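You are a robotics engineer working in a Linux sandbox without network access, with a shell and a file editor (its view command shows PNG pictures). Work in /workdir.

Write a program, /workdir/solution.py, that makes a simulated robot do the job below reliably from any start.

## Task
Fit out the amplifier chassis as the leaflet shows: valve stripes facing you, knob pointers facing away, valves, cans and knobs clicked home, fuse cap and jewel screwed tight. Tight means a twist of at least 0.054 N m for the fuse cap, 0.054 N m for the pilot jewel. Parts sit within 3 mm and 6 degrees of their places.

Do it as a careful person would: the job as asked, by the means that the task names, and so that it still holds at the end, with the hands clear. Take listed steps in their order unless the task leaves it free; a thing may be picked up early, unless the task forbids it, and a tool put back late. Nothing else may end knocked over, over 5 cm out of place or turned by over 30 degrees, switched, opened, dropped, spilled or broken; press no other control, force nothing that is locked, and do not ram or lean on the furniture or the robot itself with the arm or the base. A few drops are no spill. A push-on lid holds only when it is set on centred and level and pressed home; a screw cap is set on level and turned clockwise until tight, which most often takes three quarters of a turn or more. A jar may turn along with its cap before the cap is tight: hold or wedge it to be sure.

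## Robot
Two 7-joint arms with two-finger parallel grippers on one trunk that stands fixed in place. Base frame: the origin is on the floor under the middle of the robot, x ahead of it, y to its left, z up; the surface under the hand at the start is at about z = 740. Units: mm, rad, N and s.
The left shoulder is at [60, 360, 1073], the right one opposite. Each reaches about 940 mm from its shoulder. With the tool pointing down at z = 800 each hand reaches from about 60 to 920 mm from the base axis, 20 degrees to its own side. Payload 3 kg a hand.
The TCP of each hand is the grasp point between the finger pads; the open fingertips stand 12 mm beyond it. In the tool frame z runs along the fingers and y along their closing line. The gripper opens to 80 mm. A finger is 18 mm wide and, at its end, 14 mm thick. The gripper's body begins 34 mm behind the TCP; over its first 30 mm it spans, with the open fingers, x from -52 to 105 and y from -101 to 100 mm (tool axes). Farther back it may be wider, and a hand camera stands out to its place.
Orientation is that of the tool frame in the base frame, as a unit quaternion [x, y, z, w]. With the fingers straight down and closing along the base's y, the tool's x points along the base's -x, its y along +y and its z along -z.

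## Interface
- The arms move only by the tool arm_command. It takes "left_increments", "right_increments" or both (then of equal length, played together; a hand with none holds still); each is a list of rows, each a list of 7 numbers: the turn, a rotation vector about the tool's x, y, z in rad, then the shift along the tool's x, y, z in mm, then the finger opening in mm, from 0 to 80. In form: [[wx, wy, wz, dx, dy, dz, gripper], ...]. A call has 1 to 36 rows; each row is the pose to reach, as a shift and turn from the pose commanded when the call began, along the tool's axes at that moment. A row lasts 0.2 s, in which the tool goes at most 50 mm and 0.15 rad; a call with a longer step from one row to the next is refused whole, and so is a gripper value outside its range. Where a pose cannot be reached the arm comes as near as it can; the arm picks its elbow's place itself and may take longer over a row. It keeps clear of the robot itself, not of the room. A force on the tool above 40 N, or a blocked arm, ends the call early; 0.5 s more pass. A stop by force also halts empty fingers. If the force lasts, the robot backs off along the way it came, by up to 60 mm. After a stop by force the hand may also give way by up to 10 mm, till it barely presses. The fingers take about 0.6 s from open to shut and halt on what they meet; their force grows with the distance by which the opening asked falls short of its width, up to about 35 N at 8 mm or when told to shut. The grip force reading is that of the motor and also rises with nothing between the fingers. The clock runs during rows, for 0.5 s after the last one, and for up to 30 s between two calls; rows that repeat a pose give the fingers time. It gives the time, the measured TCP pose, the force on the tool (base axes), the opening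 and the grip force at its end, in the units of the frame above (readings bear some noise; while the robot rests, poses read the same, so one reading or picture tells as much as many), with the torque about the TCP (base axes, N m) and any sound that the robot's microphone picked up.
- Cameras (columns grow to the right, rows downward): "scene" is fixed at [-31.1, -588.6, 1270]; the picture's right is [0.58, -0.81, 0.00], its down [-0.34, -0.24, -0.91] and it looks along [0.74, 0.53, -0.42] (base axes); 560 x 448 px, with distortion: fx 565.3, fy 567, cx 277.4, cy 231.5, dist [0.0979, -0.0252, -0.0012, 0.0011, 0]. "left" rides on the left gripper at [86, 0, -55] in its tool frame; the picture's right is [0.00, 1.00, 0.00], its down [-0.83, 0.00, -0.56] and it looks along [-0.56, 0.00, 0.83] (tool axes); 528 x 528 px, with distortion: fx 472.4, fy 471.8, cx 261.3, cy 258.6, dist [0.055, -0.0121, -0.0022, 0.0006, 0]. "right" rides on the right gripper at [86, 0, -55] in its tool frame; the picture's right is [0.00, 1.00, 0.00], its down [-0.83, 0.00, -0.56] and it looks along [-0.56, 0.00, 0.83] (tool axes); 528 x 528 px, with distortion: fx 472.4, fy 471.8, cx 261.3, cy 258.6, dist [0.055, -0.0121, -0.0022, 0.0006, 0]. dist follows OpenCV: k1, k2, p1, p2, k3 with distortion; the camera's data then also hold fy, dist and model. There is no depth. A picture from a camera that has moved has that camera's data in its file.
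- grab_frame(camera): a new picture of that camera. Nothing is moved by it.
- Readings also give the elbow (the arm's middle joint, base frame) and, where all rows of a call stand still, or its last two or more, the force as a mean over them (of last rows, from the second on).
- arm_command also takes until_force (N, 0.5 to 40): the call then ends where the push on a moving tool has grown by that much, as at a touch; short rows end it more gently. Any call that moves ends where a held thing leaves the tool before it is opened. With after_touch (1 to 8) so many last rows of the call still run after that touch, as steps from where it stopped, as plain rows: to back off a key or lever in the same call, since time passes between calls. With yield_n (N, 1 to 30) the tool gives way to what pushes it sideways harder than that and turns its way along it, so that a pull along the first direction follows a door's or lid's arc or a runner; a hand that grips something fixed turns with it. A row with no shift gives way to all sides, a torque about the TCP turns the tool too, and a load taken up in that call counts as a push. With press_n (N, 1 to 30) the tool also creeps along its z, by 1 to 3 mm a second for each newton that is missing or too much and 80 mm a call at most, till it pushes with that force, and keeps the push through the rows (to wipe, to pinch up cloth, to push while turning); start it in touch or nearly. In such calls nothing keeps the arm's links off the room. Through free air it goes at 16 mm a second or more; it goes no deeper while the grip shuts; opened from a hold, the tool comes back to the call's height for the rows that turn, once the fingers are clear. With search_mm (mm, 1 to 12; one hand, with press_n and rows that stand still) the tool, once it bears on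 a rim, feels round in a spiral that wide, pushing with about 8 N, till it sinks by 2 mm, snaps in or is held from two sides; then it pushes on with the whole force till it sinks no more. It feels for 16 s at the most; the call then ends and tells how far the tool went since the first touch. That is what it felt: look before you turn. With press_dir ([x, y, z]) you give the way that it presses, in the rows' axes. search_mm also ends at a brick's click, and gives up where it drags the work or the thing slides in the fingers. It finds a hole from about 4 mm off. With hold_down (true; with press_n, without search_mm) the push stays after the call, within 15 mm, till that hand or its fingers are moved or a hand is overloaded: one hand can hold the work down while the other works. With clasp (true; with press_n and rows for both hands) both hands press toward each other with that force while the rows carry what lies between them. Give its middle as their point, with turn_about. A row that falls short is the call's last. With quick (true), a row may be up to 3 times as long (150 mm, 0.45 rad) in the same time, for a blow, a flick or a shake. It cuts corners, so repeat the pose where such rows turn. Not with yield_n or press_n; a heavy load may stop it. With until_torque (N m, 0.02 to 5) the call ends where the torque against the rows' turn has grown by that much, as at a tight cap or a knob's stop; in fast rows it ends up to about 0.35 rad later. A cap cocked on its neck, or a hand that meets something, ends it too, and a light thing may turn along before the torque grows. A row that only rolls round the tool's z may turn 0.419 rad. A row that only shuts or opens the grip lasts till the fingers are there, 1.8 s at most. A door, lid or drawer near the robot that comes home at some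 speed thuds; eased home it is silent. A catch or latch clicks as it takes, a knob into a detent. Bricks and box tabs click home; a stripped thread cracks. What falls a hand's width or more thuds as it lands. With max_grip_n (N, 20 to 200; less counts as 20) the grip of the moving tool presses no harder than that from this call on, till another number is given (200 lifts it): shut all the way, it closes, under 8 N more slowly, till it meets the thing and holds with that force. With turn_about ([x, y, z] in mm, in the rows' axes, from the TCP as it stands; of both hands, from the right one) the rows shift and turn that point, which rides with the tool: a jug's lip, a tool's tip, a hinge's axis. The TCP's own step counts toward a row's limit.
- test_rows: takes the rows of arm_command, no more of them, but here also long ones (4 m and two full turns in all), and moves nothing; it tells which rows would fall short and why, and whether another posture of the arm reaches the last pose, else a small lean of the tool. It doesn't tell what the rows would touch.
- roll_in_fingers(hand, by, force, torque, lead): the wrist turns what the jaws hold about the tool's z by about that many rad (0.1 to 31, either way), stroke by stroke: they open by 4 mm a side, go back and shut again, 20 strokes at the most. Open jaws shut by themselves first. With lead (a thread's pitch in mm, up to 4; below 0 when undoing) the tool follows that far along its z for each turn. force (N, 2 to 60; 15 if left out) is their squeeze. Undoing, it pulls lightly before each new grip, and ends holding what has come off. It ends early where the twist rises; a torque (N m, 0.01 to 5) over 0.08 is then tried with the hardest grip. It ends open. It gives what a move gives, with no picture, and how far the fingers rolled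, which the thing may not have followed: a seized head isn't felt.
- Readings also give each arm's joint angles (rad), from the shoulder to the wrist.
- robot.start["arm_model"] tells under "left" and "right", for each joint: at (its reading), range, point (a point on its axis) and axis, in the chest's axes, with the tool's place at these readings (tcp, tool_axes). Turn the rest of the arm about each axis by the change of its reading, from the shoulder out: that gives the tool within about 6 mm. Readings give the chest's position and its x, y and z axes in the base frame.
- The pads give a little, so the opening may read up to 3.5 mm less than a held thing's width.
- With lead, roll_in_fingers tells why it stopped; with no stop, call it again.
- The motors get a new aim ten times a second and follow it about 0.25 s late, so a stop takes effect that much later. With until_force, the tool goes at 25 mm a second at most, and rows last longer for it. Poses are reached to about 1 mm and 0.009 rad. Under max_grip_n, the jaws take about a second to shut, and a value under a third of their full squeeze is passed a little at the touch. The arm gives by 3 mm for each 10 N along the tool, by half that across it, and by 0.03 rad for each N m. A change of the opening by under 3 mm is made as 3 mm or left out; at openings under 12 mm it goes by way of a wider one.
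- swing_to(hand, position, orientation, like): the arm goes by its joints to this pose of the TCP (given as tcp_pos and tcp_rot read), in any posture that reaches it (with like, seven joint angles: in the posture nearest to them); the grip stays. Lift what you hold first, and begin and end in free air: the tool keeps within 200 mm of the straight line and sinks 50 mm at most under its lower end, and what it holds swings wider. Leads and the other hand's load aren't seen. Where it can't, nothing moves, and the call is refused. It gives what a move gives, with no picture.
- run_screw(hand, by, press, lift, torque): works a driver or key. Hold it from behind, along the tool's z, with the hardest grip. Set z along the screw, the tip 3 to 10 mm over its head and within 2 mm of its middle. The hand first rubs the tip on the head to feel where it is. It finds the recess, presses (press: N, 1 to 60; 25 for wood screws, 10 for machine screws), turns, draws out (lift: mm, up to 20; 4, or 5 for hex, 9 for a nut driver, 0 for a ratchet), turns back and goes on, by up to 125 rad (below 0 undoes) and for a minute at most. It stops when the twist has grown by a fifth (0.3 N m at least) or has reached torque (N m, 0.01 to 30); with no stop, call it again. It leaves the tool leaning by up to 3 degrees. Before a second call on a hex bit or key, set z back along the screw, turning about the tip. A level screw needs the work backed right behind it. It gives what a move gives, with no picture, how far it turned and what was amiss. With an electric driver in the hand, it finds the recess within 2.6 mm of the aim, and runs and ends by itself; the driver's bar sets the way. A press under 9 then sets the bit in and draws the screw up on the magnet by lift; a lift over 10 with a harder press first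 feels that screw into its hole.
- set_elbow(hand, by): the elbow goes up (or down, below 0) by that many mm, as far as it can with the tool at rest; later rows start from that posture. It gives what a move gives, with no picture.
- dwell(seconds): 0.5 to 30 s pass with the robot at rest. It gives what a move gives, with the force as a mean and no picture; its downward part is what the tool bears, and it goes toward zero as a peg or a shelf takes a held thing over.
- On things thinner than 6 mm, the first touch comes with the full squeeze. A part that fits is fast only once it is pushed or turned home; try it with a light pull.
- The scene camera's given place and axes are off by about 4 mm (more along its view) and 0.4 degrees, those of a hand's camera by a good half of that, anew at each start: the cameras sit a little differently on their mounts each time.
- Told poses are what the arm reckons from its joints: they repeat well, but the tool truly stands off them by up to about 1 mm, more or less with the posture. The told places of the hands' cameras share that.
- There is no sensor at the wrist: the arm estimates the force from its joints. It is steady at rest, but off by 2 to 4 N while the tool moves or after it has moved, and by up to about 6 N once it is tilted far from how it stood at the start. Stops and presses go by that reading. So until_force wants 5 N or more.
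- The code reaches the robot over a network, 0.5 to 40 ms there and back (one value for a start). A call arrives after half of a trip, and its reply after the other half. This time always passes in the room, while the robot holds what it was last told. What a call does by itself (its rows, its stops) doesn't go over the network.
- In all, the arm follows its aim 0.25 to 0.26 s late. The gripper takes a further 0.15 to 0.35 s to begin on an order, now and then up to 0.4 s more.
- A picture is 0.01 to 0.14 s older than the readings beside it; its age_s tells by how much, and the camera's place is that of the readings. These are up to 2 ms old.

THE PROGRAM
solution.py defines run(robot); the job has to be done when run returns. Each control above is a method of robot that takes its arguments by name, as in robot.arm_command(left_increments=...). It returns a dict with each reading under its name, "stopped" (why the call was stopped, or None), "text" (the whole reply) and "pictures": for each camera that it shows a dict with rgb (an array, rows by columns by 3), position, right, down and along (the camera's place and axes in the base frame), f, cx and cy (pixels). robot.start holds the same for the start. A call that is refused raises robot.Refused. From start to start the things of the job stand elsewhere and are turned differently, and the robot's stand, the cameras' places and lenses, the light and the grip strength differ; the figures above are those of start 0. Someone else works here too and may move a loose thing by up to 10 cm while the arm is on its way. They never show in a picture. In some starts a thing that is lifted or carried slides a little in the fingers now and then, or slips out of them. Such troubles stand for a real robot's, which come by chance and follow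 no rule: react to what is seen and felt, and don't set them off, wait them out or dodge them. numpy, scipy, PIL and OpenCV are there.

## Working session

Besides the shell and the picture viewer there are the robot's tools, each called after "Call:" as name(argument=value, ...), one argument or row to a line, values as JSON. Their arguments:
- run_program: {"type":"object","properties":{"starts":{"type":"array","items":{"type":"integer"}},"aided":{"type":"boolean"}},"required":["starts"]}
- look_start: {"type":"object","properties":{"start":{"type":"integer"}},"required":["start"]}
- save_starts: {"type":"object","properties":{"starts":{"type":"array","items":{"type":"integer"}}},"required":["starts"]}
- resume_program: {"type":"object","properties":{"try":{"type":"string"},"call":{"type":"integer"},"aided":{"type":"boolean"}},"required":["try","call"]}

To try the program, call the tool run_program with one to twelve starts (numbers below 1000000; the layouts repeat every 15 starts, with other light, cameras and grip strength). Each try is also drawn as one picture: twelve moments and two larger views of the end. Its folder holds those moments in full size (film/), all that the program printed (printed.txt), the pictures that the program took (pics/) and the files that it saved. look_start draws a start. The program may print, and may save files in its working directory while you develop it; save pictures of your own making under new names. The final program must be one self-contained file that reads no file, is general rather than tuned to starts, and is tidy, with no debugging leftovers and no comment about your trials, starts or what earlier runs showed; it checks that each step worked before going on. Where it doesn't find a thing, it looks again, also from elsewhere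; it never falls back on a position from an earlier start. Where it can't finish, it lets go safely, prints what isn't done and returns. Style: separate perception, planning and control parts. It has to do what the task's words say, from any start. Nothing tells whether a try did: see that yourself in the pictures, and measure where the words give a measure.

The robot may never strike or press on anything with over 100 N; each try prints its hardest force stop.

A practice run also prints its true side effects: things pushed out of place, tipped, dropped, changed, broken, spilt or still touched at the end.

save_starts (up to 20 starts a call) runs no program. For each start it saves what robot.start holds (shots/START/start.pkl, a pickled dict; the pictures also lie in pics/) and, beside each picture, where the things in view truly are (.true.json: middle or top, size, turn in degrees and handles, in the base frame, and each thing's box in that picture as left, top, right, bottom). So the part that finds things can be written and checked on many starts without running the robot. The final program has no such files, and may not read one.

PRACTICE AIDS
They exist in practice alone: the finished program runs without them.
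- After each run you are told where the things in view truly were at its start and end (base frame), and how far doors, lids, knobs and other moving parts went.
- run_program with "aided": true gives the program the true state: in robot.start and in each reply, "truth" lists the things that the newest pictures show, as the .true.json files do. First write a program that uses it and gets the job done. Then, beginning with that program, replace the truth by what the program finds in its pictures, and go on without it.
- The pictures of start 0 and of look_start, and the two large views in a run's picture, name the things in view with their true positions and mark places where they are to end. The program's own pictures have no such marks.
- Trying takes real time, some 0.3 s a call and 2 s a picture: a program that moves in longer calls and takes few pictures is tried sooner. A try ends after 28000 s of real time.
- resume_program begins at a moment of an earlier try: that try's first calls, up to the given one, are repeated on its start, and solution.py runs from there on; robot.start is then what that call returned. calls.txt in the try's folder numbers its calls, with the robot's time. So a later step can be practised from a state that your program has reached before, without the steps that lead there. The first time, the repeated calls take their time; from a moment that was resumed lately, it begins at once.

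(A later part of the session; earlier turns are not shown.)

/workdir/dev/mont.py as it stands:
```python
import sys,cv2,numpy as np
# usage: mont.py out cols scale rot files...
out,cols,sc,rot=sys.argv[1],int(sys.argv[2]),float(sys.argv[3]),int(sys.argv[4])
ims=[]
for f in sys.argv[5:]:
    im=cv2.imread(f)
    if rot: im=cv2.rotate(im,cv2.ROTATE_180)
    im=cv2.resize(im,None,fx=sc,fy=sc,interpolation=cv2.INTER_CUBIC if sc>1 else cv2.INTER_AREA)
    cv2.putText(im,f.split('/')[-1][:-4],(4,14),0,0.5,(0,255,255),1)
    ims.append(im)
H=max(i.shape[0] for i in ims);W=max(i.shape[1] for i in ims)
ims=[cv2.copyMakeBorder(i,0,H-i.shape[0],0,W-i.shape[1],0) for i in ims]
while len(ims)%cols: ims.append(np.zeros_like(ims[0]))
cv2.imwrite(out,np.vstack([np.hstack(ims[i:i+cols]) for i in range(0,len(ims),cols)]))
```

Call:
run_program(
  starts=[0,1,2,3,4,5,6,7,8,9,10,11],
  aided=true,
)

```text
start 0: the program ran to its end; ended at 74 s after 53 calls; force stops 0; side effects: none; picture: runs/008_start0/film.png
truly, at the start (base frame, mm): amplifier chassis middle [648.0, 25.0, 811.0], turned -90.0 degrees; mains fuse middle [681.0, -220.0, 768.0], turned -90.0 degrees; power valve middle [694.0, 439.0, 756.0], turned 82.0 degrees; power valve middle [802.0, 375.0, 768.0], turned 30.0 degrees; power valve middle [499.0, 173.0, 768.0], turned -144.0 degrees; power valve middle [764.0, 280.0, 807.0], turned -96.0 degrees; preamp valve middle [487.0, 116.0, 768.0], turned 78.0 degrees; preamp valve middle [837.0, 275.0, 767.0], turned -66.0 degrees; rectifier valve middle [673.0, 310.0, 769.0], turned -58.0 degrees; screening can middle [786.0, -259.0, 772.0], turned 56.0 degrees; screening can middle [772.0, -370.0, 769.0], turned -90.0 degrees; pointer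 knob middle [482.0, -277.0, 761.0], turned 154.0 degrees; pointer knob middle [616.0, -246.0, 761.0], turned 145.0 degrees; pointer knob middle [465.0, -117.0, 751.0], turned 86.0 degrees; pointer knob middle [653.0, -319.0, 761.0], turned 179.0 degrees; fuse cap middle [646.0, -196.0, 764.0], turned 97.0 degrees
truly, at the end (base frame, mm): amplifier chassis middle [648.0, 25.0, 811.0], turned -90.0 degrees; mains fuse middle [681.0, -220.0, 768.0], turned -90.0 degrees; power valve middle [694.0, 439.0, 756.0], turned 82.0 degrees; power valve middle [802.0, 375.0, 768.0], turned 30.0 degrees; power valve middle [499.0, 173.0, 768.0], turned -144.0 degrees; power valve middle [764.0, 280.0, 807.0], turned -96.0 degrees; preamp valve middle [487.0, 116.0, 768.0], turned 78.0 degrees; preamp valve middle [837.0, 275.0, 767.0], turned -66.0 degrees; rectifier valve middle [673.0, 310.0, 769.0], turned -58.0 degrees; screening can middle [786.0, -259.0, 772.0], turned 56.0 degrees; screening can middle [772.0, -370.0, 769.0], turned -90.0 degrees; pointer knob middle [482.0, -277.0, 761.0], turned 154.0 degrees; pointer knob middle [616.0, -246.0, 761.0], turned 145.0 degrees; pointer knob middle [465.0, -117.0, 751.0], turned 86.0 degrees; pointer knob middle [653.0, -319.0, 761.0], turned 179.0 degrees; fuse cap middle [646.0, -196.0, 764.0], turned 97.0 degrees

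start 1: the program ran to its end; ended at 88 s after 59 calls; force stops 0; side effects: none; picture: runs/008_start1/film.png
truly, at the start (base frame, mm): amplifier chassis middle [502.0, -21.0, 811.0], turned -91.0 degrees; mains fuse middle [531.0, -266.0, 768.0], turned -91.0 degrees; power valve middle [359.0, 15.0, 768.0], turned 180.0 degrees; power valve middle [384.0, 181.0, 768.0], turned 3.0 degrees; power valve middle [627.0, 268.0, 768.0], turned 65.0 degrees; power valve middle [622.0, 232.0, 807.0], turned -98.0 degrees; preamp valve middle [731.0, 296.0, 768.0], turned 30.0 degrees; preamp valve middle [550.0, 233.0, 793.0], turned -79.0 degrees; rectifier valve middle [604.0, 377.0, 756.0], turned 88.0 degrees; screening can middle [590.0, -279.0, 772.0], turned -100.0 degrees; screening can middle [337.0, -287.0, 772.0], turned 19.0 degrees; pointer knob middle [574.0, -373.0, 761.0], turned -10.0 degrees; pointer knob middle [355.0, -361.0, 761.0], turned 105.0 degrees; pointer knob middle [332.0, -412.0, 749.0], turned -91.0 degrees; pointer knob middle [701.0, -372.0, 761.0], turned 157.0 degrees; fuse cap middle [473.0, -284.0, 764.0], turned -1.0 degrees
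truly, at the end (base frame, mm): amplifier chassis middle [502.0, -21.0, 811.0], turned -91.0 degrees; mains fuse middle [531.0, -266.0, 768.0], turned -91.0 degrees; power valve middle [359.0, 15.0, 768.0], turned 180.0 degrees; power valve middle [384.0, 181.0, 768.0], turned 3.0 degrees; power valve middle [626.0, 270.0, 768.0], turned 63.0 degrees; power valve middle [570.0, 256.0, 780.0], turned -130.0 degrees; preamp valve middle [731.0, 296.0, 768.0], turned 30.0 degrees; preamp valve middle [546.0, 230.0, 795.0], turned -77.0 degrees; rectifier valve middle [604.0, 377.0, 756.0], turned 88.0 degrees; screening can middle [590.0, -279.0, 772.0], turned -100.0 degrees; screening can middle [337.0, -287.0, 772.0], turned 19.0 degrees; pointer knob middle [574.0, -373.0, 761.0], turned -10.0 degrees; pointer knob middle [355.0, -361.0, 761.0], turned 105.0 degrees; pointer knob middle [332.0, -412.0, 749.0], turned -91.0 degrees; pointer knob middle [701.0, -372.0, 761.0], turned 157.0 degrees; fuse cap middle [473.0, -284.0, 764.0], turned -1.0 degrees

start 2: the program ran to its end; ended at 79 s after 55 calls; force stops 0; side effects: none; picture: runs/008_start2/film.png
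truly, at the start (base frame, mm): amplifier chassis middle [598.0, 75.0, 811.0], turned -90.0 degrees; mains fuse middle [631.0, -170.0, 768.0], turned -90.0 degrees; power valve middle [464.0, 99.0, 768.0], turned -32.0 degrees; power valve middle [603.0, 395.0, 768.0], turned 163.0 degrees; power valve middle [709.0, 363.0, 768.0], turned -81.0 degrees; power valve middle [707.0, 292.0, 768.0], turned -112.0 degrees; preamp valve middle [438.0, 301.0, 768.0], turned -11.0 degrees; preamp valve middle [783.0, 335.0, 768.0], turned -6.0 degrees; rectifier valve middle [458.0, 415.0, 768.0], turned 19.0 degrees; screening can middle [749.0, -179.0, 772.0], turned 38.0 degrees; screening can middle [583.0, -321.0, 768.0], turned -64.0 degrees; pointer knob middle [409.0, -46.0, 751.0], turned -95.0 degrees; pointer knob middle [510.0, -207.0, 761.0], turned -146.0 degrees; pointer knob middle [550.0, -264.0, 761.0], turned -169.0 degrees; pointer knob middle [491.0, -272.0, 761.0], turned -159.0 degrees; fuse cap middle [652.0, -316.0, 752.0], turned 179.0 degrees
truly, at the end (base frame, mm): amplifier chassis middle [598.0, 75.0, 811.0], turned -90.0 degrees; power valve middle [464.0, 99.0, 768.0], turned -32.0 degrees; power valve middle [603.0, 395.0, 768.0], turned 163.0 degrees; power valve middle [709.0, 363.0, 768.0], turned -81.0 degrees; power valve middle [707.0, 292.0, 768.0], turned -112.0 degrees; preamp valve middle [438.0, 301.0, 768.0], turned -11.0 degrees; preamp valve middle [783.0, 335.0, 768.0], turned -6.0 degrees; rectifier valve middle [458.0, 415.0, 768.0], turned 19.0 degrees; screening can middle [749.0, -179.0, 772.0], turned 38.0 degrees; screening can middle [583.0, -321.0, 768.0], turned -64.0 degrees; pointer knob middle [409.0,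 -46.0, 751.0], turned -95.0 degrees; pointer knob middle [510.0, -207.0, 761.0], turned -146.0 degrees; pointer knob middle [550.0, -264.0, 761.0], turned -169.0 degrees; pointer knob middle [491.0, -272.0, 761.0], turned -159.0 degrees; fuse cap middle [652.0, -316.0, 752.0], turned 179.0 degrees; mailer left front ear middle [466.0, -550.0, 741.0], turned to -0.0 degrees (shut 90.0, open 0.0)
truly, parts that move: mailer left front ear turns from 90 (shut) to 0 (open) degrees: -0 at the start, -0 to -0 on the way, -0 at the end

start 3: the program ran to its end; ended at 79 s after 55 calls; force stops 0; side effects: none; picture: runs/008_start3/film.png
truly, at the start (base frame, mm): amplifier chassis middle [548.0, 125.0, 811.0], turned -90.0 degrees; mains fuse middle [581.0, -120.0, 768.0], turned -90.0 degrees; power valve middle [552.0, 474.0, 768.0], turned -175.0 degrees; power valve middle [405.0, 305.0, 768.0], turned 28.0 degrees; power valve middle [677.0, 453.0, 768.0], turned 41.0 degrees; power valve middle [664.0, 380.0, 807.0], turned -96.0 degrees; preamp valve middle [435.0, 491.0, 768.0], turned -55.0 degrees; preamp valve middle [750.0, 403.0, 767.0], turned -96.0 degrees; rectifier valve middle [650.0, 524.0, 756.0], turned 89.0 degrees; screening can middle [754.0, -143.0, 772.0], turned 109.0 degrees; screening can middle [382.0, -133.0, 772.0], turned 5.0 degrees; pointer knob middle [665.0, -241.0, 761.0], turned -15.0 degrees; pointer knob middle [422.0, -240.0, 761.0], turned -31.0 degrees; pointer knob middle [359.0, 96.0, 751.0], turned 78.0 degrees; pointer knob middle [519.0, -161.0, 761.0], turned 147.0 degrees; fuse cap middle [559.0, -238.0, 764.0], turned -156.0 degrees
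truly, at the end (base frame, mm): amplifier chassis middle [548.0, 125.0, 811.0], turned -90.0 degrees; mains fuse middle [581.0, -120.0, 768.0], turned -90.0 degrees; power valve middle [552.0, 474.0, 768.0], turned -175.0 degrees; power valve middle [405.0, 305.0, 768.0], turned 28.0 degrees; power valve middle [677.0, 453.0, 768.0], turned 41.0 degrees; preamp valve middle [435.0, 491.0, 768.0], turned -55.0 degrees; rectifier valve middle [650.0, 524.0, 756.0], turned 89.0 degrees; screening can middle [754.0, -143.0, 772.0], turned 109.0 degrees; screening can middle [382.0, -133.0, 772.0], turned 5.0 degrees; pointer knob middle [665.0, -241.0, 761.0], turned -15.0 degrees; pointer knob middle [422.0, -240.0, 761.0], turned -31.0 degrees; pointer knob middle [359.0, 96.0, 751.0], turned 78.0 degrees; pointer knob middle [519.0, -161.0, 761.0], turned 147.0 degrees; fuse cap middle [559.0, -238.0, 764.0], turned -156.0 degrees; mailer left front ear middle [416.0, -500.0, 741.0], turned to -0.0 degrees (shut 90.0, open 0.0); mailer left outer wall middle [513.0, -495.0, 741.0], turned to 0.0 degrees (shut 90.0, open 0.0)
truly, parts that move: mailer left front ear turns from 90 (shut) to 0 (open) degrees: -0 at the start, -0 to -0 on the way, -0 at the end; mailer left outer wall turns from 90 (shut) to 0 (open) degrees: 0 at the start, 0 to 0 on the way, 0 at the end

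start 4: the program ran to its end; ended at 83 s after 55 calls; force stops 0; side effects: none; picture: runs/008_start4/film.png
truly, at the start (base frame, mm): amplifier chassis middle [610.0, 36.0, 811.0], turned -92.0 degrees; mains fuse middle [634.0, -210.0, 768.0], turned -92.0 degrees; power valve middle [744.0, 353.0, 768.0], turned -46.0 degrees; power valve middle [404.0, 311.0, 756.0], turned -140.0 degrees; power valve middle [528.0, 539.0, 756.0], turned 80.0 degrees; power valve middle [789.0, 300.0, 768.0], turned 139.0 degrees; preamp valve middle [430.0, 219.0, 762.0], turned 79.0 degrees; preamp valve middle [663.0, 290.0, 793.0], turned -80.0 degrees; rectifier valve middle [441.0, 252.0, 766.0], turned 112.0 degrees; screening can middle [746.0, -233.0, 772.0], turned 116.0 degrees; screening can middle [708.0, -391.0, 761.0], turned -105.0 degrees; pointer knob middle [441.0, -299.0, 761.0], turned -18.0 degrees; pointer knob middle [650.0, -382.0, 751.0], turned -7.0 degrees; pointer knob middle [569.0, -311.0, 761.0], turned 151.0 degrees; pointer knob middle [462.0, -201.0, 761.0], turned 90.0 degrees; fuse cap middle [472.0, -69.0, 764.0], turned 78.0 degrees
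truly, at the end (base frame, mm): amplifier chassis middle [610.0, 36.0, 811.0], turned -92.0 degrees; mains fuse middle [634.0, -210.0, 768.0], turned -92.0 degrees; power valve middle [744.0, 353.0, 768.0], turned -46.0 degrees; power valve middle [404.0, 311.0, 756.0], turned -140.0 degrees; power valve middle [528.0, 539.0, 756.0], turned 80.0 degrees; power valve middle [789.0, 300.0, 768.0], turned 139.0 degrees; preamp valve middle [430.0, 219.0, 762.0], turned 79.0 degrees; preamp valve middle [663.0, 290.0, 793.0], turned -80.0 degrees; rectifier valve middle [441.0, 252.0, 766.0], turned 112.0 degrees; screening can middle [746.0, -233.0, 772.0], turned 116.0 degrees; screening can middle [708.0, -391.0, 761.0], turned -105.0 degrees; pointer knob middle [441.0, -299.0, 761.0], turned -18.0 degrees; pointer knob middle [650.0, -382.0, 751.0], turned -7.0 degrees; pointer knob middle [569.0, -311.0, 761.0], turned 151.0 degrees; pointer knob middle [462.0, -201.0, 761.0], turned 90.0 degrees; fuse cap middle [472.0, -69.0, 764.0], turned 78.0 degrees

start 5: the program ran to its end; ended at 72 s after 53 calls; force stops 0; side effects: none; picture: runs/008_start5/film.png
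truly, at the start (base frame, mm): amplifier chassis middle [548.0, 125.0, 811.0], turned -90.0 degrees; mains fuse middle [581.0, -120.0, 768.0], turned -90.0 degrees; power valve middle [402.0, 450.0, 768.0], turned -36.0 degrees; power valve middle [625.0, 489.0, 768.0], turned 179.0 degrees; power valve middle [536.0, 568.0, 756.0], turned -10.0 degrees; power valve middle [744.0, 406.0, 768.0], turned 64.0 degrees; preamp valve middle [471.0, 501.0, 767.0], turned -177.0 degrees; preamp valve middle [592.0, 380.0, 793.0], turned -78.0 degrees; rectifier valve middle [401.0, 336.0, 768.0], turned 123.0 degrees; screening can middle [751.0, -150.0, 772.0], turned 136.0 degrees; screening can middle [410.0, -52.0, 772.0], turned -132.0 degrees; pointer knob middle [410.0, -270.0, 749.0], turned -126.0 degrees; pointer knob middle [510.0, -159.0, 761.0], turned -107.0 degrees; pointer knob middle [726.0, -228.0, 761.0], turned 4.0 degrees; pointer knob middle [362.0, -193.0, 749.0], turned -107.0 degrees; fuse cap middle [521.0, -237.0, 764.0], turned 66.0 degrees
truly, at the end (base frame, mm): amplifier chassis middle [548.0, 125.0, 811.0], turned -90.0 degrees; mains fuse middle [581.0, -120.0, 768.0], turned -90.0 degrees; power valve middle [625.0, 489.0, 768.0], turned 179.0 degrees; power valve middle [744.0, 406.0, 768.0], turned 64.0 degrees; preamp valve middle [592.0, 380.0, 793.0], turned -78.0 degrees; screening can middle [410.0, -52.0, 772.0], turned -132.0 degrees; pointer knob middle [410.0, -270.0, 749.0], turned -126.0 degrees; pointer knob middle [510.0, -159.0, 761.0], turned -107.0 degrees; pointer knob middle [726.0, -228.0, 761.0], turned 4.0 degrees; pointer knob middle [362.0, -193.0, 749.0], turned -107.0 degrees; fuse cap middle [521.0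, -237.0, 764.0], turned 66.0 degrees; pilot jewel middle [582.0, -149.0, 762.0], turned 99.0 degrees; mailer left front ear middle [416.0, -500.0, 741.0], turned to -0.0 degrees (shut 90.0, open 0.0); mailer left outer wall middle [513.0, -495.0, 741.0], turned to 0.0 degrees (shut 90.0, open 0.0); mailer left wall top middle [513.0, -460.0, 741.0], turned to 0.0 degrees (shut 90.0, open 0.0); mailer left inner wall middle [513.0, -426.0, 741.0], turned to 0.0 degrees (shut 90.0, open 0.0)
truly, parts that move: mailer left front ear turns from 90 (shut) to 0 (open) degrees: -0 at the start, -0 to -0 on the way, -0 at the end; mailer left outer wall turns from 90 (shut) to 0 (open) degrees: 0 at the start, 0 to 0 on the way, 0 at the end; mailer left wall top turns from 90 (shut) to 0 (open) degrees: 0 at the start, 0 to 0 on the way, 0 at the end; mailer left inner wall turns from 90 (shut) to 0 (open) degrees: 0 at the start, 0 to 0 on the way, 0 at the end

start 6: the program ran to its end; ended at 79 s after 53 calls; force stops 0; side effects: none; picture: runs/008_start6/film.png
truly, at the start (base frame, mm): amplifier chassis middle [548.0, 25.0, 811.0], turned -90.0 degrees; mains fuse middle [581.0, -220.0, 768.0], turned -90.0 degrees; power valve middle [396.0, 194.0, 768.0], turned -1.0 degrees; power valve middle [559.0, 454.0, 756.0], turned -85.0 degrees; power valve middle [664.0, 280.0, 807.0], turned -96.0 degrees; preamp valve middle [369.0, 49.0, 764.0], turned 136.0 degrees; preamp valve middle [717.0, 274.0, 768.0], turned -154.0 degrees; rectifier valve middle [652.0, 398.0, 768.0], turned 172.0 degrees; screening can middle [697.0, -219.0, 772.0], turned -3.0 degrees; screening can middle [492.0, -384.0, 765.0], turned -63.0 degrees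; pointer knob middle [430.0, -272.0, 761.0], turned -92.0 degrees; pointer knob middle [418.0, -324.0, 761.0], turned 98.0 degrees; pointer knob middle [591.0, -313.0, 761.0], turned 122.0 degrees; pointer knob middle [365.0, -2.0, 754.0], turned 162.0 degrees; fuse cap middle [393.0, -150.0, 764.0], turned -156.0 degrees; pilot jewel middle [640.0, -395.0, 750.0], turned -78.0 degrees
truly, at the end (base frame, mm): amplifier chassis middle [548.0, 25.0, 811.0], turned -90.0 degrees; power valve middle [534.0, 239.0, 768.0], turned -92.0 degrees; power valve middle [396.0, 194.0, 768.0], turned -1.0 degrees; preamp valve middle [369.0, 49.0, 764.0], turned 136.0 degrees; screening can middle [697.0, -219.0, 772.0], turned -3.0 degrees; screening can middle [492.0, -384.0, 765.0], turned -63.0 degrees; pointer knob middle [430.0, -272.0, 761.0], turned -92.0 degrees; pointer knob middle [418.0, -324.0, 761.0], turned 98.0 degrees; pointer knob middle [591.0, -313.0, 761.0], turned 122.0 degrees; pointer knob middle [365.0, -2.0, 754.0], turned 162.0 degrees; fuse cap middle [393.0, -150.0, 764.0], turned -156.0 degrees; pilot jewel middle [640.0, -395.0, 750.0], turned -78.0 degrees; plectrum tin middle [428.0, -430.0, 748.0], turned -84.0 degrees; mailer left front ear middle [416.0, -600.0, 741.0], turned to -0.0 degrees (shut 90.0, open 0.0); mailer left inner wall middle [513.0, -526.0, 741.0], turned to 0.0 degrees (shut 90.0, open 0.0); tuner box middle [533.0, -428.0, 749.0], turned -3.0 degrees
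truly, parts that move: mailer left front ear turns from 90 (shut) to 0 (open) degrees: -0 at the start, -0 to -0 on the way, -0 at the end; mailer left inner wall turns from 90 (shut) to 0 (open) degrees: 0 at the start, 0 to 0 on the way, 0 at the end

start 7: the program ran to its end; ended at 84 s after 59 calls; force stops 0; side effects: none; picture: runs/008_start7/film.png
truly, at the start (base frame, mm): amplifier chassis middle [598.0, 75.0, 811.0], turned -90.0 degrees; mains fuse middle [631.0, -170.0, 768.0], turned -90.0 degrees; power valve middle [464.0, 117.0, 768.0], turned -33.0 degrees; power valve middle [449.0, 260.0, 768.0], turned -57.0 degrees; power valve middle [707.0, 401.0, 768.0], turned 137.0 degrees; power valve middle [751.0, 329.0, 768.0], turned 153.0 degrees; preamp valve middle [599.0, 521.0, 756.0], turned -114.0 degrees; preamp valve middle [677.0, 300.0, 768.0], turned 73.0 degrees; rectifier valve middle [532.0, 350.0, 768.0], turned 173.0 degrees; screening can middle [794.0, -201.0, 772.0], turned 35.0 degrees; screening can middle [555.0, -183.0, 772.0], turned -39.0 degrees; pointer knob middle [620.0, -257.0, 761.0], turned -88.0 degrees; pointer knob middle [733.0, -318.0, 754.0], turned -133.0 degrees; pointer knob middle [451.0, -155.0, 761.0], turned 23.0 degrees; pointer knob middle [675.0, -225.0, 761.0], turned -65.0 degrees; fuse cap middle [548.0, -288.0, 764.0], turned 11.0 degrees
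truly, at the end (base frame, mm): amplifier chassis middle [598.0, 75.0, 811.0], turned -90.0 degrees; power valve middle [464.0, 117.0, 768.0], turned -33.0 degrees; power valve middle [449.0, 260.0, 768.0], turned -57.0 degrees; power valve middle [707.0, 401.0, 768.0], turned 137.0 degrees; power valve middle [751.0, 329.0, 768.0], turned 153.0 degrees; preamp valve middle [599.0, 521.0, 756.0], turned -114.0 degrees; preamp valve middle [677.0, 300.0, 768.0], turned 73.0 degrees; rectifier valve middle [532.0, 350.0, 768.0], turned 173.0 degrees; screening can middle [555.0, -183.0, 772.0], turned -39.0 degrees; pointer knob middle [620.0, -257.0, 761.0], turned -88.0 degrees; pointer knob middle [733.0, -318.0, 754.0], turned -133.0 degrees; pointer knob middle [451.0, -155.0, 761.0], turned 23.0 degrees; pointer knob middle [675.0, -225.0, 761.0], turned -65.0 degrees; fuse cap middle [548.0, -288.0, 764.0], turned 11.0 degrees; pilot jewel middle [443.0, -283.0, 762.0], turned 51.0 degrees; mailer left front ear middle [466.0, -550.0, 741.0], turned to -0.0 degrees (shut 90.0, open 0.0)
truly, parts that move: mailer left front ear turns from 90 (shut) to 0 (open) degrees: -0 at the start, -0 to -0 on the way, -0 at the end

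start 8: the program ran to its end; ended at 84 s after 55 calls; force stops 0; side effects: none; picture: runs/008_start8/film.png
truly, at the start (base frame, mm): amplifier chassis middle [648.0, 75.0, 811.0], turned -90.0 degrees; mains fuse middle [681.0, -170.0, 768.0], turned -90.0 degrees; power valve middle [587.0, 444.0, 768.0], turned -6.0 degrees; power valve middle [493.0, 291.0, 768.0], turned 83.0 degrees; power valve middle [660.0, 418.0, 768.0], turned -14.0 degrees; power valve middle [755.0, 363.0, 768.0], turned -86.0 degrees; preamp valve middle [541.0, 494.0, 756.0], turned 61.0 degrees; preamp valve middle [692.0, 330.0, 793.0], turned -78.0 degrees; rectifier valve middle [497.0, 143.0, 768.0], turned -92.0 degrees; screening can middle [823.0, -196.0, 772.0], turned -156.0 degrees; screening can middle [650.0, -312.0, 772.0], turned 138.0 degrees; pointer knob middle [467.0, -163.0, 751.0], turned -91.0 degrees; pointer knob middle [512.0, -286.0, 761.0], turned -40.0 degrees; pointer knob middle [618.0, -232.0, 761.0], turned -122.0 degrees; pointer knob middle [706.0, -325.0, 751.0], turned -97.0 degrees; fuse cap middle [551.0, -183.0, 764.0], turned -134.0 degrees
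truly, at the end (base frame, mm): amplifier chassis middle [648.0, 75.0, 811.0], turned -90.0 degrees; power valve middle [587.0, 444.0, 768.0], turned -6.0 degrees; power valve middle [493.0, 291.0, 768.0], turned 83.0 degrees; power valve middle [660.0, 418.0, 768.0], turned -14.0 degrees; power valve middle [755.0, 363.0, 768.0], turned -86.0 degrees; preamp valve middle [541.0, 494.0, 756.0], turned 61.0 degrees; preamp valve middle [692.0, 330.0, 793.0], turned -78.0 degrees; rectifier valve middle [497.0, 143.0, 768.0], turned -92.0 degrees; screening can middle [650.0, -312.0, 772.0], turned 138.0 degrees; pointer knob middle [467.0, -163.0, 751.0], turned -91.0 degrees; pointer knob middle [512.0, -286.0, 761.0], turned -40.0 degrees; pointer knob middle [618.0, -232.0, 761.0], turned -122.0 degrees; pointer knob middle [706.0, -325.0, 751.0], turned -97.0 degrees; fuse cap middle [551.0, -183.0, 764.0], turned -134.0 degrees; pilot jewel middle [491.0, -74.0, 762.0], turned -164.0 degrees; mailer left front ear middle [516.0, -550.0, 741.0], turned to -0.0 degrees (shut 90.0, open 0.0)
truly, parts that move: mailer left front ear turns from 90 (shut) to 0 (open) degrees: -0 at the start, -0 to -0 on the way, -0 at the end

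start 9: the program ran to its end; ended at 82 s after 55 calls; force stops 0; side effects: none; picture: runs/008_start9/film.png
truly, at the start (base frame, mm): amplifier chassis middle [548.0, 175.0, 811.0], turned -90.0 degrees; mains fuse middle [581.0, -70.0, 768.0], turned -90.0 degrees; power valve middle [406.0, 251.0, 768.0], turned -32.0 degrees; power valve middle [391.0, 380.0, 768.0], turned -105.0 degrees; power valve middle [605.0, 593.0, 756.0], turned 64.0 degrees; power valve middle [714.0, 429.0, 768.0], turned -137.0 degrees; preamp valve middle [704.0, 581.0, 756.0], turned -75.0 degrees; preamp valve middle [633.0, 413.0, 767.0], turned 4.0 degrees; rectifier valve middle [515.0, 463.0, 768.0], turned -91.0 degrees; screening can middle [724.0, -116.0, 772.0], turned -67.0 degrees; screening can middle [405.0, -6.0, 772.0], turned 107.0 degrees; pointer knob middle [365.0, -142.0, 754.0], turned -16.0 degrees; pointer knob middle [364.0, 74.0, 749.0], turned 68.0 degrees; pointer knob middle [528.0, -191.0, 761.0], turned -51.0 degrees; pointer knob middle [610.0, -219.0, 749.0], turned 31.0 degrees; fuse cap middle [545.0, -101.0, 764.0], turned 21.0 degrees
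truly, at the end (base frame, mm): amplifier chassis middle [548.0, 175.0, 811.0], turned -90.0 degrees; power valve middle [406.0, 251.0, 768.0], turned -32.0 degrees; power valve middle [391.0, 380.0, 768.0], turned -105.0 degrees; power valve middle [605.0, 593.0, 756.0], turned 64.0 degrees; preamp valve middle [704.0, 581.0, 756.0], turned -75.0 degrees; preamp valve middle [633.0, 413.0, 767.0], turned 4.0 degrees; rectifier valve middle [515.0, 463.0, 768.0], turned -91.0 degrees; screening can middle [724.0, -116.0, 772.0], turned -67.0 degrees; screening can middle [405.0, -6.0, 772.0], turned 107.0 degrees; pointer knob middle [365.0, -142.0, 754.0], turned -16.0 degrees; pointer knob middle [364.0, 74.0, 749.0], turned 68.0 degrees; pointer knob middle [528.0, -191.0, 761.0], turned -51.0 degrees; pointer knob middle [610.0, -219.0, 749.0], turned 31.0 degrees; fuse cap middle [545.0, -101.0, 764.0], turned 21.0 degrees; pilot jewel middle [497.0, -142.0, 762.0], turned -168.0 degrees; mailer left front ear middle [416.0, -450.0, 741.0], turned to -0.0 degrees (shut 90.0, open 0.0)
truly, parts that move: mailer left front ear turns from 90 (shut) to 0 (open) degrees: -0 at the start, -0 to -0 on the way, -0 at the end

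start 10: the program ran to its end; ended at 84 s after 55 calls; force stops 0; side effects: none; picture: runs/008_start10/film.png
truly, at the start (base frame, mm): amplifier chassis middle [549.0, 138.0, 811.0], turned -91.0 degrees; mains fuse middle [580.0, -107.0, 768.0], turned -91.0 degrees; power valve middle [708.0, 445.0, 768.0], turned 2.0 degrees; power valve middle [393.0, 349.0, 768.0], turned 92.0 degrees; power valve middle [520.0, 357.0, 768.0], turned -82.0 degrees; power valve middle [743.0, 390.0, 768.0], turned 163.0 degrees; preamp valve middle [492.0, 439.0, 768.0], turned 76.0 degrees; preamp valve middle [596.0, 393.0, 793.0], turned -79.0 degrees; rectifier valve middle [421.0, 613.0, 756.0], turned -106.0 degrees; screening can middle [685.0, -131.0, 772.0], turned -162.0 degrees; screening can middle [412.0, -238.0, 772.0], turned -94.0 degrees; pointer knob middle [515.0, -160.0, 761.0], turned -105.0 degrees; pointer knob middle [389.0, 136.0, 761.0], turned 110.0 degrees; pointer knob middle [414.0, 187.0, 761.0], turned 10.0 degrees; pointer knob middle [403.0, 4.0, 761.0], turned 97.0 degrees; fuse cap middle [466.0, -161.0, 764.0], turned 83.0 degrees
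truly, at the end (base frame, mm): amplifier chassis middle [549.0, 138.0, 811.0], turned -91.0 degrees; power valve middle [708.0, 445.0, 768.0], turned 2.0 degrees; power valve middle [393.0, 349.0, 768.0], turned 92.0 degrees; power valve middle [520.0, 357.0, 768.0], turned -82.0 degrees; power valve middle [743.0, 390.0, 768.0], turned 163.0 degrees; preamp valve middle [492.0, 439.0, 768.0], turned 76.0 degrees; preamp valve middle [596.0, 393.0, 793.0], turned -79.0 degrees; rectifier valve middle [421.0, 613.0, 756.0], turned -106.0 degrees; screening can middle [412.0, -238.0, 772.0], turned -94.0 degrees; pointer knob middle [515.0, -160.0, 761.0], turned -105.0 degrees; pointer knob middle [389.0, 136.0, 761.0], turned 110.0 degrees; pointer knob middle [414.0, 187.0, 761.0], turned 10.0 degrees; pointer knob middle [403.0, 4.0, 761.0], turned 97.0 degrees; fuse cap middle [466.0, -161.0, 764.0], turned 83.0 degrees; pilot jewel middle [576.0, -253.0, 750.0], turned 135.0 degrees; mailer left front ear middle [416.0, -500.0, 741.0], turned to -0.0 degrees (shut 90.0, open 0.0)
truly, parts that move: mailer left front ear turns from 90 (shut) to 0 (open) degrees: -0 at the start, -0 to -0 on the way, -0 at the end

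start 11: the program ran to its end; ended at 79 s after 53 calls; force stops 0; side effects: none; picture: runs/008_start11/film.png
truly, at the start (base frame, mm): amplifier chassis middle [648.0, 75.0, 811.0], turned -90.0 degrees; mains fuse middle [681.0, -170.0, 768.0], turned -90.0 degrees; power valve middle [479.0, 78.0, 768.0], turned 117.0 degrees; power valve middle [493.0, 384.0, 768.0], turned -172.0 degrees; power valve middle [731.0, 477.0, 756.0], turned 81.0 degrees; power valve middle [795.0, 360.0, 768.0], turned -177.0 degrees; preamp valve middle [509.0, 148.0, 768.0], turned 114.0 degrees; preamp valve middle [696.0, 364.0, 768.0], turned -114.0 degrees; rectifier valve middle [520.0, 243.0, 768.0], turned -7.0 degrees; screening can middle [758.0, -164.0, 772.0], turned -160.0 degrees; screening can middle [582.0, -303.0, 772.0], turned -141.0 degrees; pointer knob middle [799.0, -320.0, 751.0], turned 4.0 degrees; pointer knob middle [483.0, 13.0, 761.0], turned 99.0 degrees; pointer knob middle [501.0, -144.0, 761.0], turned 76.0 degrees; pointer knob middle [457.0, -279.0, 751.0], turned -10.0 degrees; fuse cap middle [806.0, -232.0, 764.0], turned -58.0 degrees
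truly, at the end (base frame, mm): amplifier chassis middle [648.0, 75.0, 811.0], turned -90.0 degrees; mains fuse middle [681.0, -170.0, 768.0], turned -90.0 degrees; power valve middle [493.0, 384.0, 768.0], turned -172.0 degrees; power valve middle [731.0, 477.0, 756.0], turned 81.0 degrees; power valve middle [795.0, 360.0, 768.0], turned -177.0 degrees; preamp valve middle [696.0, 364.0, 768.0], turned -114.0 degrees; rectifier valve middle [520.0, 243.0, 768.0], turned -7.0 degrees; screening can middle [758.0, -164.0, 772.0], turned -160.0 degrees; screening can middle [582.0, -303.0, 772.0], turned -141.0 degrees; pointer knob middle [799.0, -320.0, 751.0], turned 4.0 degrees; pointer knob middle [457.0, -279.0, 751.0], turned -10.0 degrees; fuse cap middle [806.0, -232.0, 764.0], turned -58.0 degrees; pilot jewel middle [632.0, -260.0, 762.0], turned -120.0 degrees; mailer left front ear middle [516.0, -550.0, 741.0], turned to -0.0 degrees (shut 90.0, open 0.0); plectrum tin middle [528.0, -380.0, 748.0], turned -84.0 degrees; mailer left inner wall middle [613.0, -476.0, 741.0], turned to 0.0 degrees (shut 90.0, open 0.0)
truly, parts that move: mailer left front ear turns from 90 (shut) to 0 (open) degrees: -0 at the start, -0 to -0 on the way, -0 at the end; mailer left inner wall turns from 90 (shut) to 0 (open) degrees: 0 at the start, 0 to 0 on the way, 0 at the end
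```

```bash
cd /workdir; cat runs/008_start0/log.txt | cut -c1-190; grep -c "no way\|SHORT" runs/008_*/log.txt | tr '\n' ' '; ls runs/008_start0/pics | grep png | tr '\n' ' '; python3 dev/mont.py tmp/m.png 6 0.6 1 $(ls runs/008_start4/pics/*.png | grep -v 000_ | head -30)
```

```text
[1 2] left ok [ 379.2  560.1 1049.9] [0.8 0.3] q [-0.44, -0.51, -0.11, 2.63, -0.06, 1.02, -0.51] dq [0.23, -0.03, -0.22, -0.0, -0.13, 0.02, 0.1]
[2 4] right ok [ 542.3   -2.4 1151.6] [0.7 0.4] q [0.51, 0.24, 0.04, 1.54, 0.28, 1.54, 0.46] dq [-0.16, -0.0, 0.18, 0.01, -0.04, -0.02, 0.02]
[4 6] right ok [614.9  44.5 988.1] [0.8 0.3] q [0.6, 0.5, 0.04, 1.58, -0.02, 1.06, 0.64] dq [-0.1, 0.01, 0.12, -0.0, -0.07, 0.01, 0.04]
[6 8] right ok [637.2  -4.6 988.1] [1.1 0.3] q [0.49, 0.47, 0.07, 1.62, -0.04, 1.05, -0.3] dq [-0.18, 0.01, 0.21, -0.0, -0.12, 0.01, 0.06]
[8 11] right ok [638.   94.6 987.5] [0.3 0.3] q [0.67, 0.67, 0.0, 1.3, 0.0, 1.17, 1.54] dq [-0.01, -0.0, 0.02, 0.01, -0.01, -0.01, 0.01]
[10 13] right ok [ 657.8   39.3 1018.4] [0.7 0.3] q [0.54, 0.89, 0.04, 0.8, 0.06, 1.71, 0.31] dq [-0.08, 0.0, 0.16, 0.01, -0.11, -0.01, 0.04]
[12 16] right ok [679.5   6.7 995.7] [0.6 0.3] q [0.52, 0.68, 0.07, 1.26, -0.19, 1.3, -0.94] dq [-0.17, 0.02, 0.25, -0.0, -0.17, 0.02, 0.08]
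[14 19] right ok [605.1  32.5 983.8] [1.1 0.3] q [0.58, 0.32, 0.04, 2.02, -1.38, 0.4, -1.29] dq [-0.15, 0.0, 0.17, 0.0, -0.06, 0.03, 0.02]
[16 24] right ok [582.    9.5 966.4] [0.5 0.2] q [0.55, 0.3, 0.07, 2.03, -0.15, 0.59, 0.39] dq [-0.17, 0.01, 0.17, -0.01, -0.08, 0.01, 0.06]
[18 27] right ok [ 524.3  -84.8 1028.6] [0.8 0.2] q [0.33, 0.23, 0.05, 1.87, 0.45, 1.44, 0.75] dq [-0.14, 0.0, 0.15, 0.01, -0.03, -0.02, 0.02]
[20 28] right ok [ 559.7 -320.3 1028. ] [0.7 0.4] q [-0.09, 0.11, -0.01, 2.05, 0.49, 1.38, 0.76] dq [0.02, -0.0, -0.03, 0.0, 0.01, 0.0, -0.01]
[22 30] right ok [ 650.5 -356.2 1028.3] [1.1 0.1] q [-0.14, 0.22, -0.02, 1.93, 0.65, 1.18, 1.11] dq [0.05, 0.0, -0.06, -0.01, 0.01, 0.01, -0.01]
[24 32] right ok [ 759.8 -324.8 1027.7] [0.7 0.4] q [-0.09, 0.55, -0.01, 1.45, 0.63, 1.27, 1.25] dq [0.03, 0.0, -0.04, -0.0, 0.02, 0.01, -0.01]
[25 32] no way
[25 32] no way
[25 32] no way
[26 35] right ok [ 379.4 -480.3 1049.7] [0.7 0. ] q [-0.29, -0.63, -0.07, 2.72, -0.05, 1.05, -0.32] dq [0.12, -0.01, -0.12, -0.0, -0.08, 0.01, 0.07]
[27 38] left ok [614.5  44.7 986.9] [0.8 0.3] q [0.44, 0.35, 0.09, 1.81, -0.03, 0.98, 0.54] dq [-0.19, 0.02, 0.21, -0.0, -0.09, 0.01, 0.06]
[29 40] left ok [638.   -4.9 987.5] [0.1 0.3] q [0.53, 0.49, 0.04, 1.6, -0.02, 1.05, 1.45] dq [-0.11, 0.01, 0.13, 0.0, -0.07, 0.0, 0.05]
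[31 44] left ok [637.8  94.4 987.4] [0.6 0.4] q [0.33, 0.35, 0.11, 1.82, -0.05, 0.98, -0.41] dq [-0.26, 0.02, 0.28, -0.0, -0.12, 0.01, 0.07]
[33 45] left ok [ 657.5   51.1 1018.3] [1.  0.3] q [0.42, 0.64, 0.06, 1.24, 0.02, 1.54, 0.21] dq [-0.16, 0.01, 0.24, 0.01, -0.13, -0.0, 0.07]
[35 48] left ok [680.   82.7 995.6] [0.3 0.4] q [0.37, 0.51, 0.1, 1.53, -0.21, 1.18, -1.02] dq [-0.26, 0.04, 0.33, -0.01, -0.18, 0.04, 0.1]
[37 51] left ok [606.6  57.1 983.1] [0.6 0.4] q [0.39, 0.21, 0.07, 2.18, -1.57, 0.28, -1.21] dq [-0.21, 0.01, 0.22, -0.0, -0.05, 0.04, 0.01]
[39 56] left ok [582.5  80.7 967. ] [0.4 0.2] q [0.4, 0.17, 0.09, 2.22, -0.1, 0.52, 0.22] dq [-0.27, 0.01, 0.27, -0.0, -0.09, 0.01, 0.06]
[41 60] left ok [ 509.5  169.3 1028.1] [0.8 0.3] q [0.15, -0.02, 0.06, 2.23, 0.61, 1.21, 0.95] dq [-0.17, -0.0, 0.17, 0.0, 0.01, 0.0, -0.0]
[43 62] left ok [ 559.9  408.2 1029. ] [1.8 0.3] q [-0.25, 0.16, -0.01, 1.97, 0.41, 1.47, 0.65] dq [0.01, -0.0, -0.0, -0.0, 0.0, 0.0, 0.0]
[45 64] left ok [ 659.6  444.8 1028.2] [0.6 0.2] q [-0.29, 0.32, -0.01, 1.78, 0.59, 1.3, 1.03] dq [-0.04, -0.0, 0.05, 0.0, -0.02, -0.01, 0.01]
[47 65] left ok [ 769.7  385.3 1028.2] [0.3 0.5] q [-0.19, 0.62, 0.02, 1.33, 0.59, 1.36, 1.21] dq [-0.04, 0.0, 0.06, -0.0, -0.04, -0.0, 0.02]
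[48 65] no way
[49 69] left ok [693.7 439.2 826.5] [0.6 0.3] q [-0.15, 0.61, 0.03, 1.86, -0.02, 0.67, -0.11] dq [-0.05, 0.0, 0.06, 0.0, -0.05, 0.0, 0.02]
[51 70] left ok [801.6 375.7 838.2] [0.8 0.2] q [-0.04, 0.89, 0.03, 1.32, -0.03, 0.93, -0.01] dq [-0.04, -0.0, 0.05, 0.0, -0.05, 0.0, 0.03]
[53 74] left ok [ 380.9  559.9 1049.8] [0.9 0.3] q [-0.53, -0.5, -0.03, 2.63, -0.02, 1.01, -0.55] dq [0.13, -0.0, -0.12, -0.0, -0.07, 0.0, 0.06]
[53 74] real 112 cpu 2
runs/008_start0/log.txt:4 runs/008_start1/log.txt:1 runs/008_start10/log.txt:3 runs/008_start11/log.txt:4 runs/008_start2/log.txt:3 runs/008_start3/log.txt:3 runs/008_start4/log.txt:3 runs/008_start5/log.txt:4 runs/008_start6/log.txt:4 runs/008_start7/log.txt:1 runs/008_start8/log.txt:3 runs/008_start9/log.txt:3 000_left.png 000_right.png 000_scene.png 003_right.png 006_right.png 008_right.png 011_right.png 013_right.png 016_right.png 018_right.png 021_right.png 023_right.png 025_right.png 028_right.png 030_right.png 034_left.png 036_left.png 039_left.png 041_left.png 043_left.png 046_left.png 048_left.png 051_left.png 053_left.png 055_left.png 058_left.png 060_left.png 062_left.png 
```

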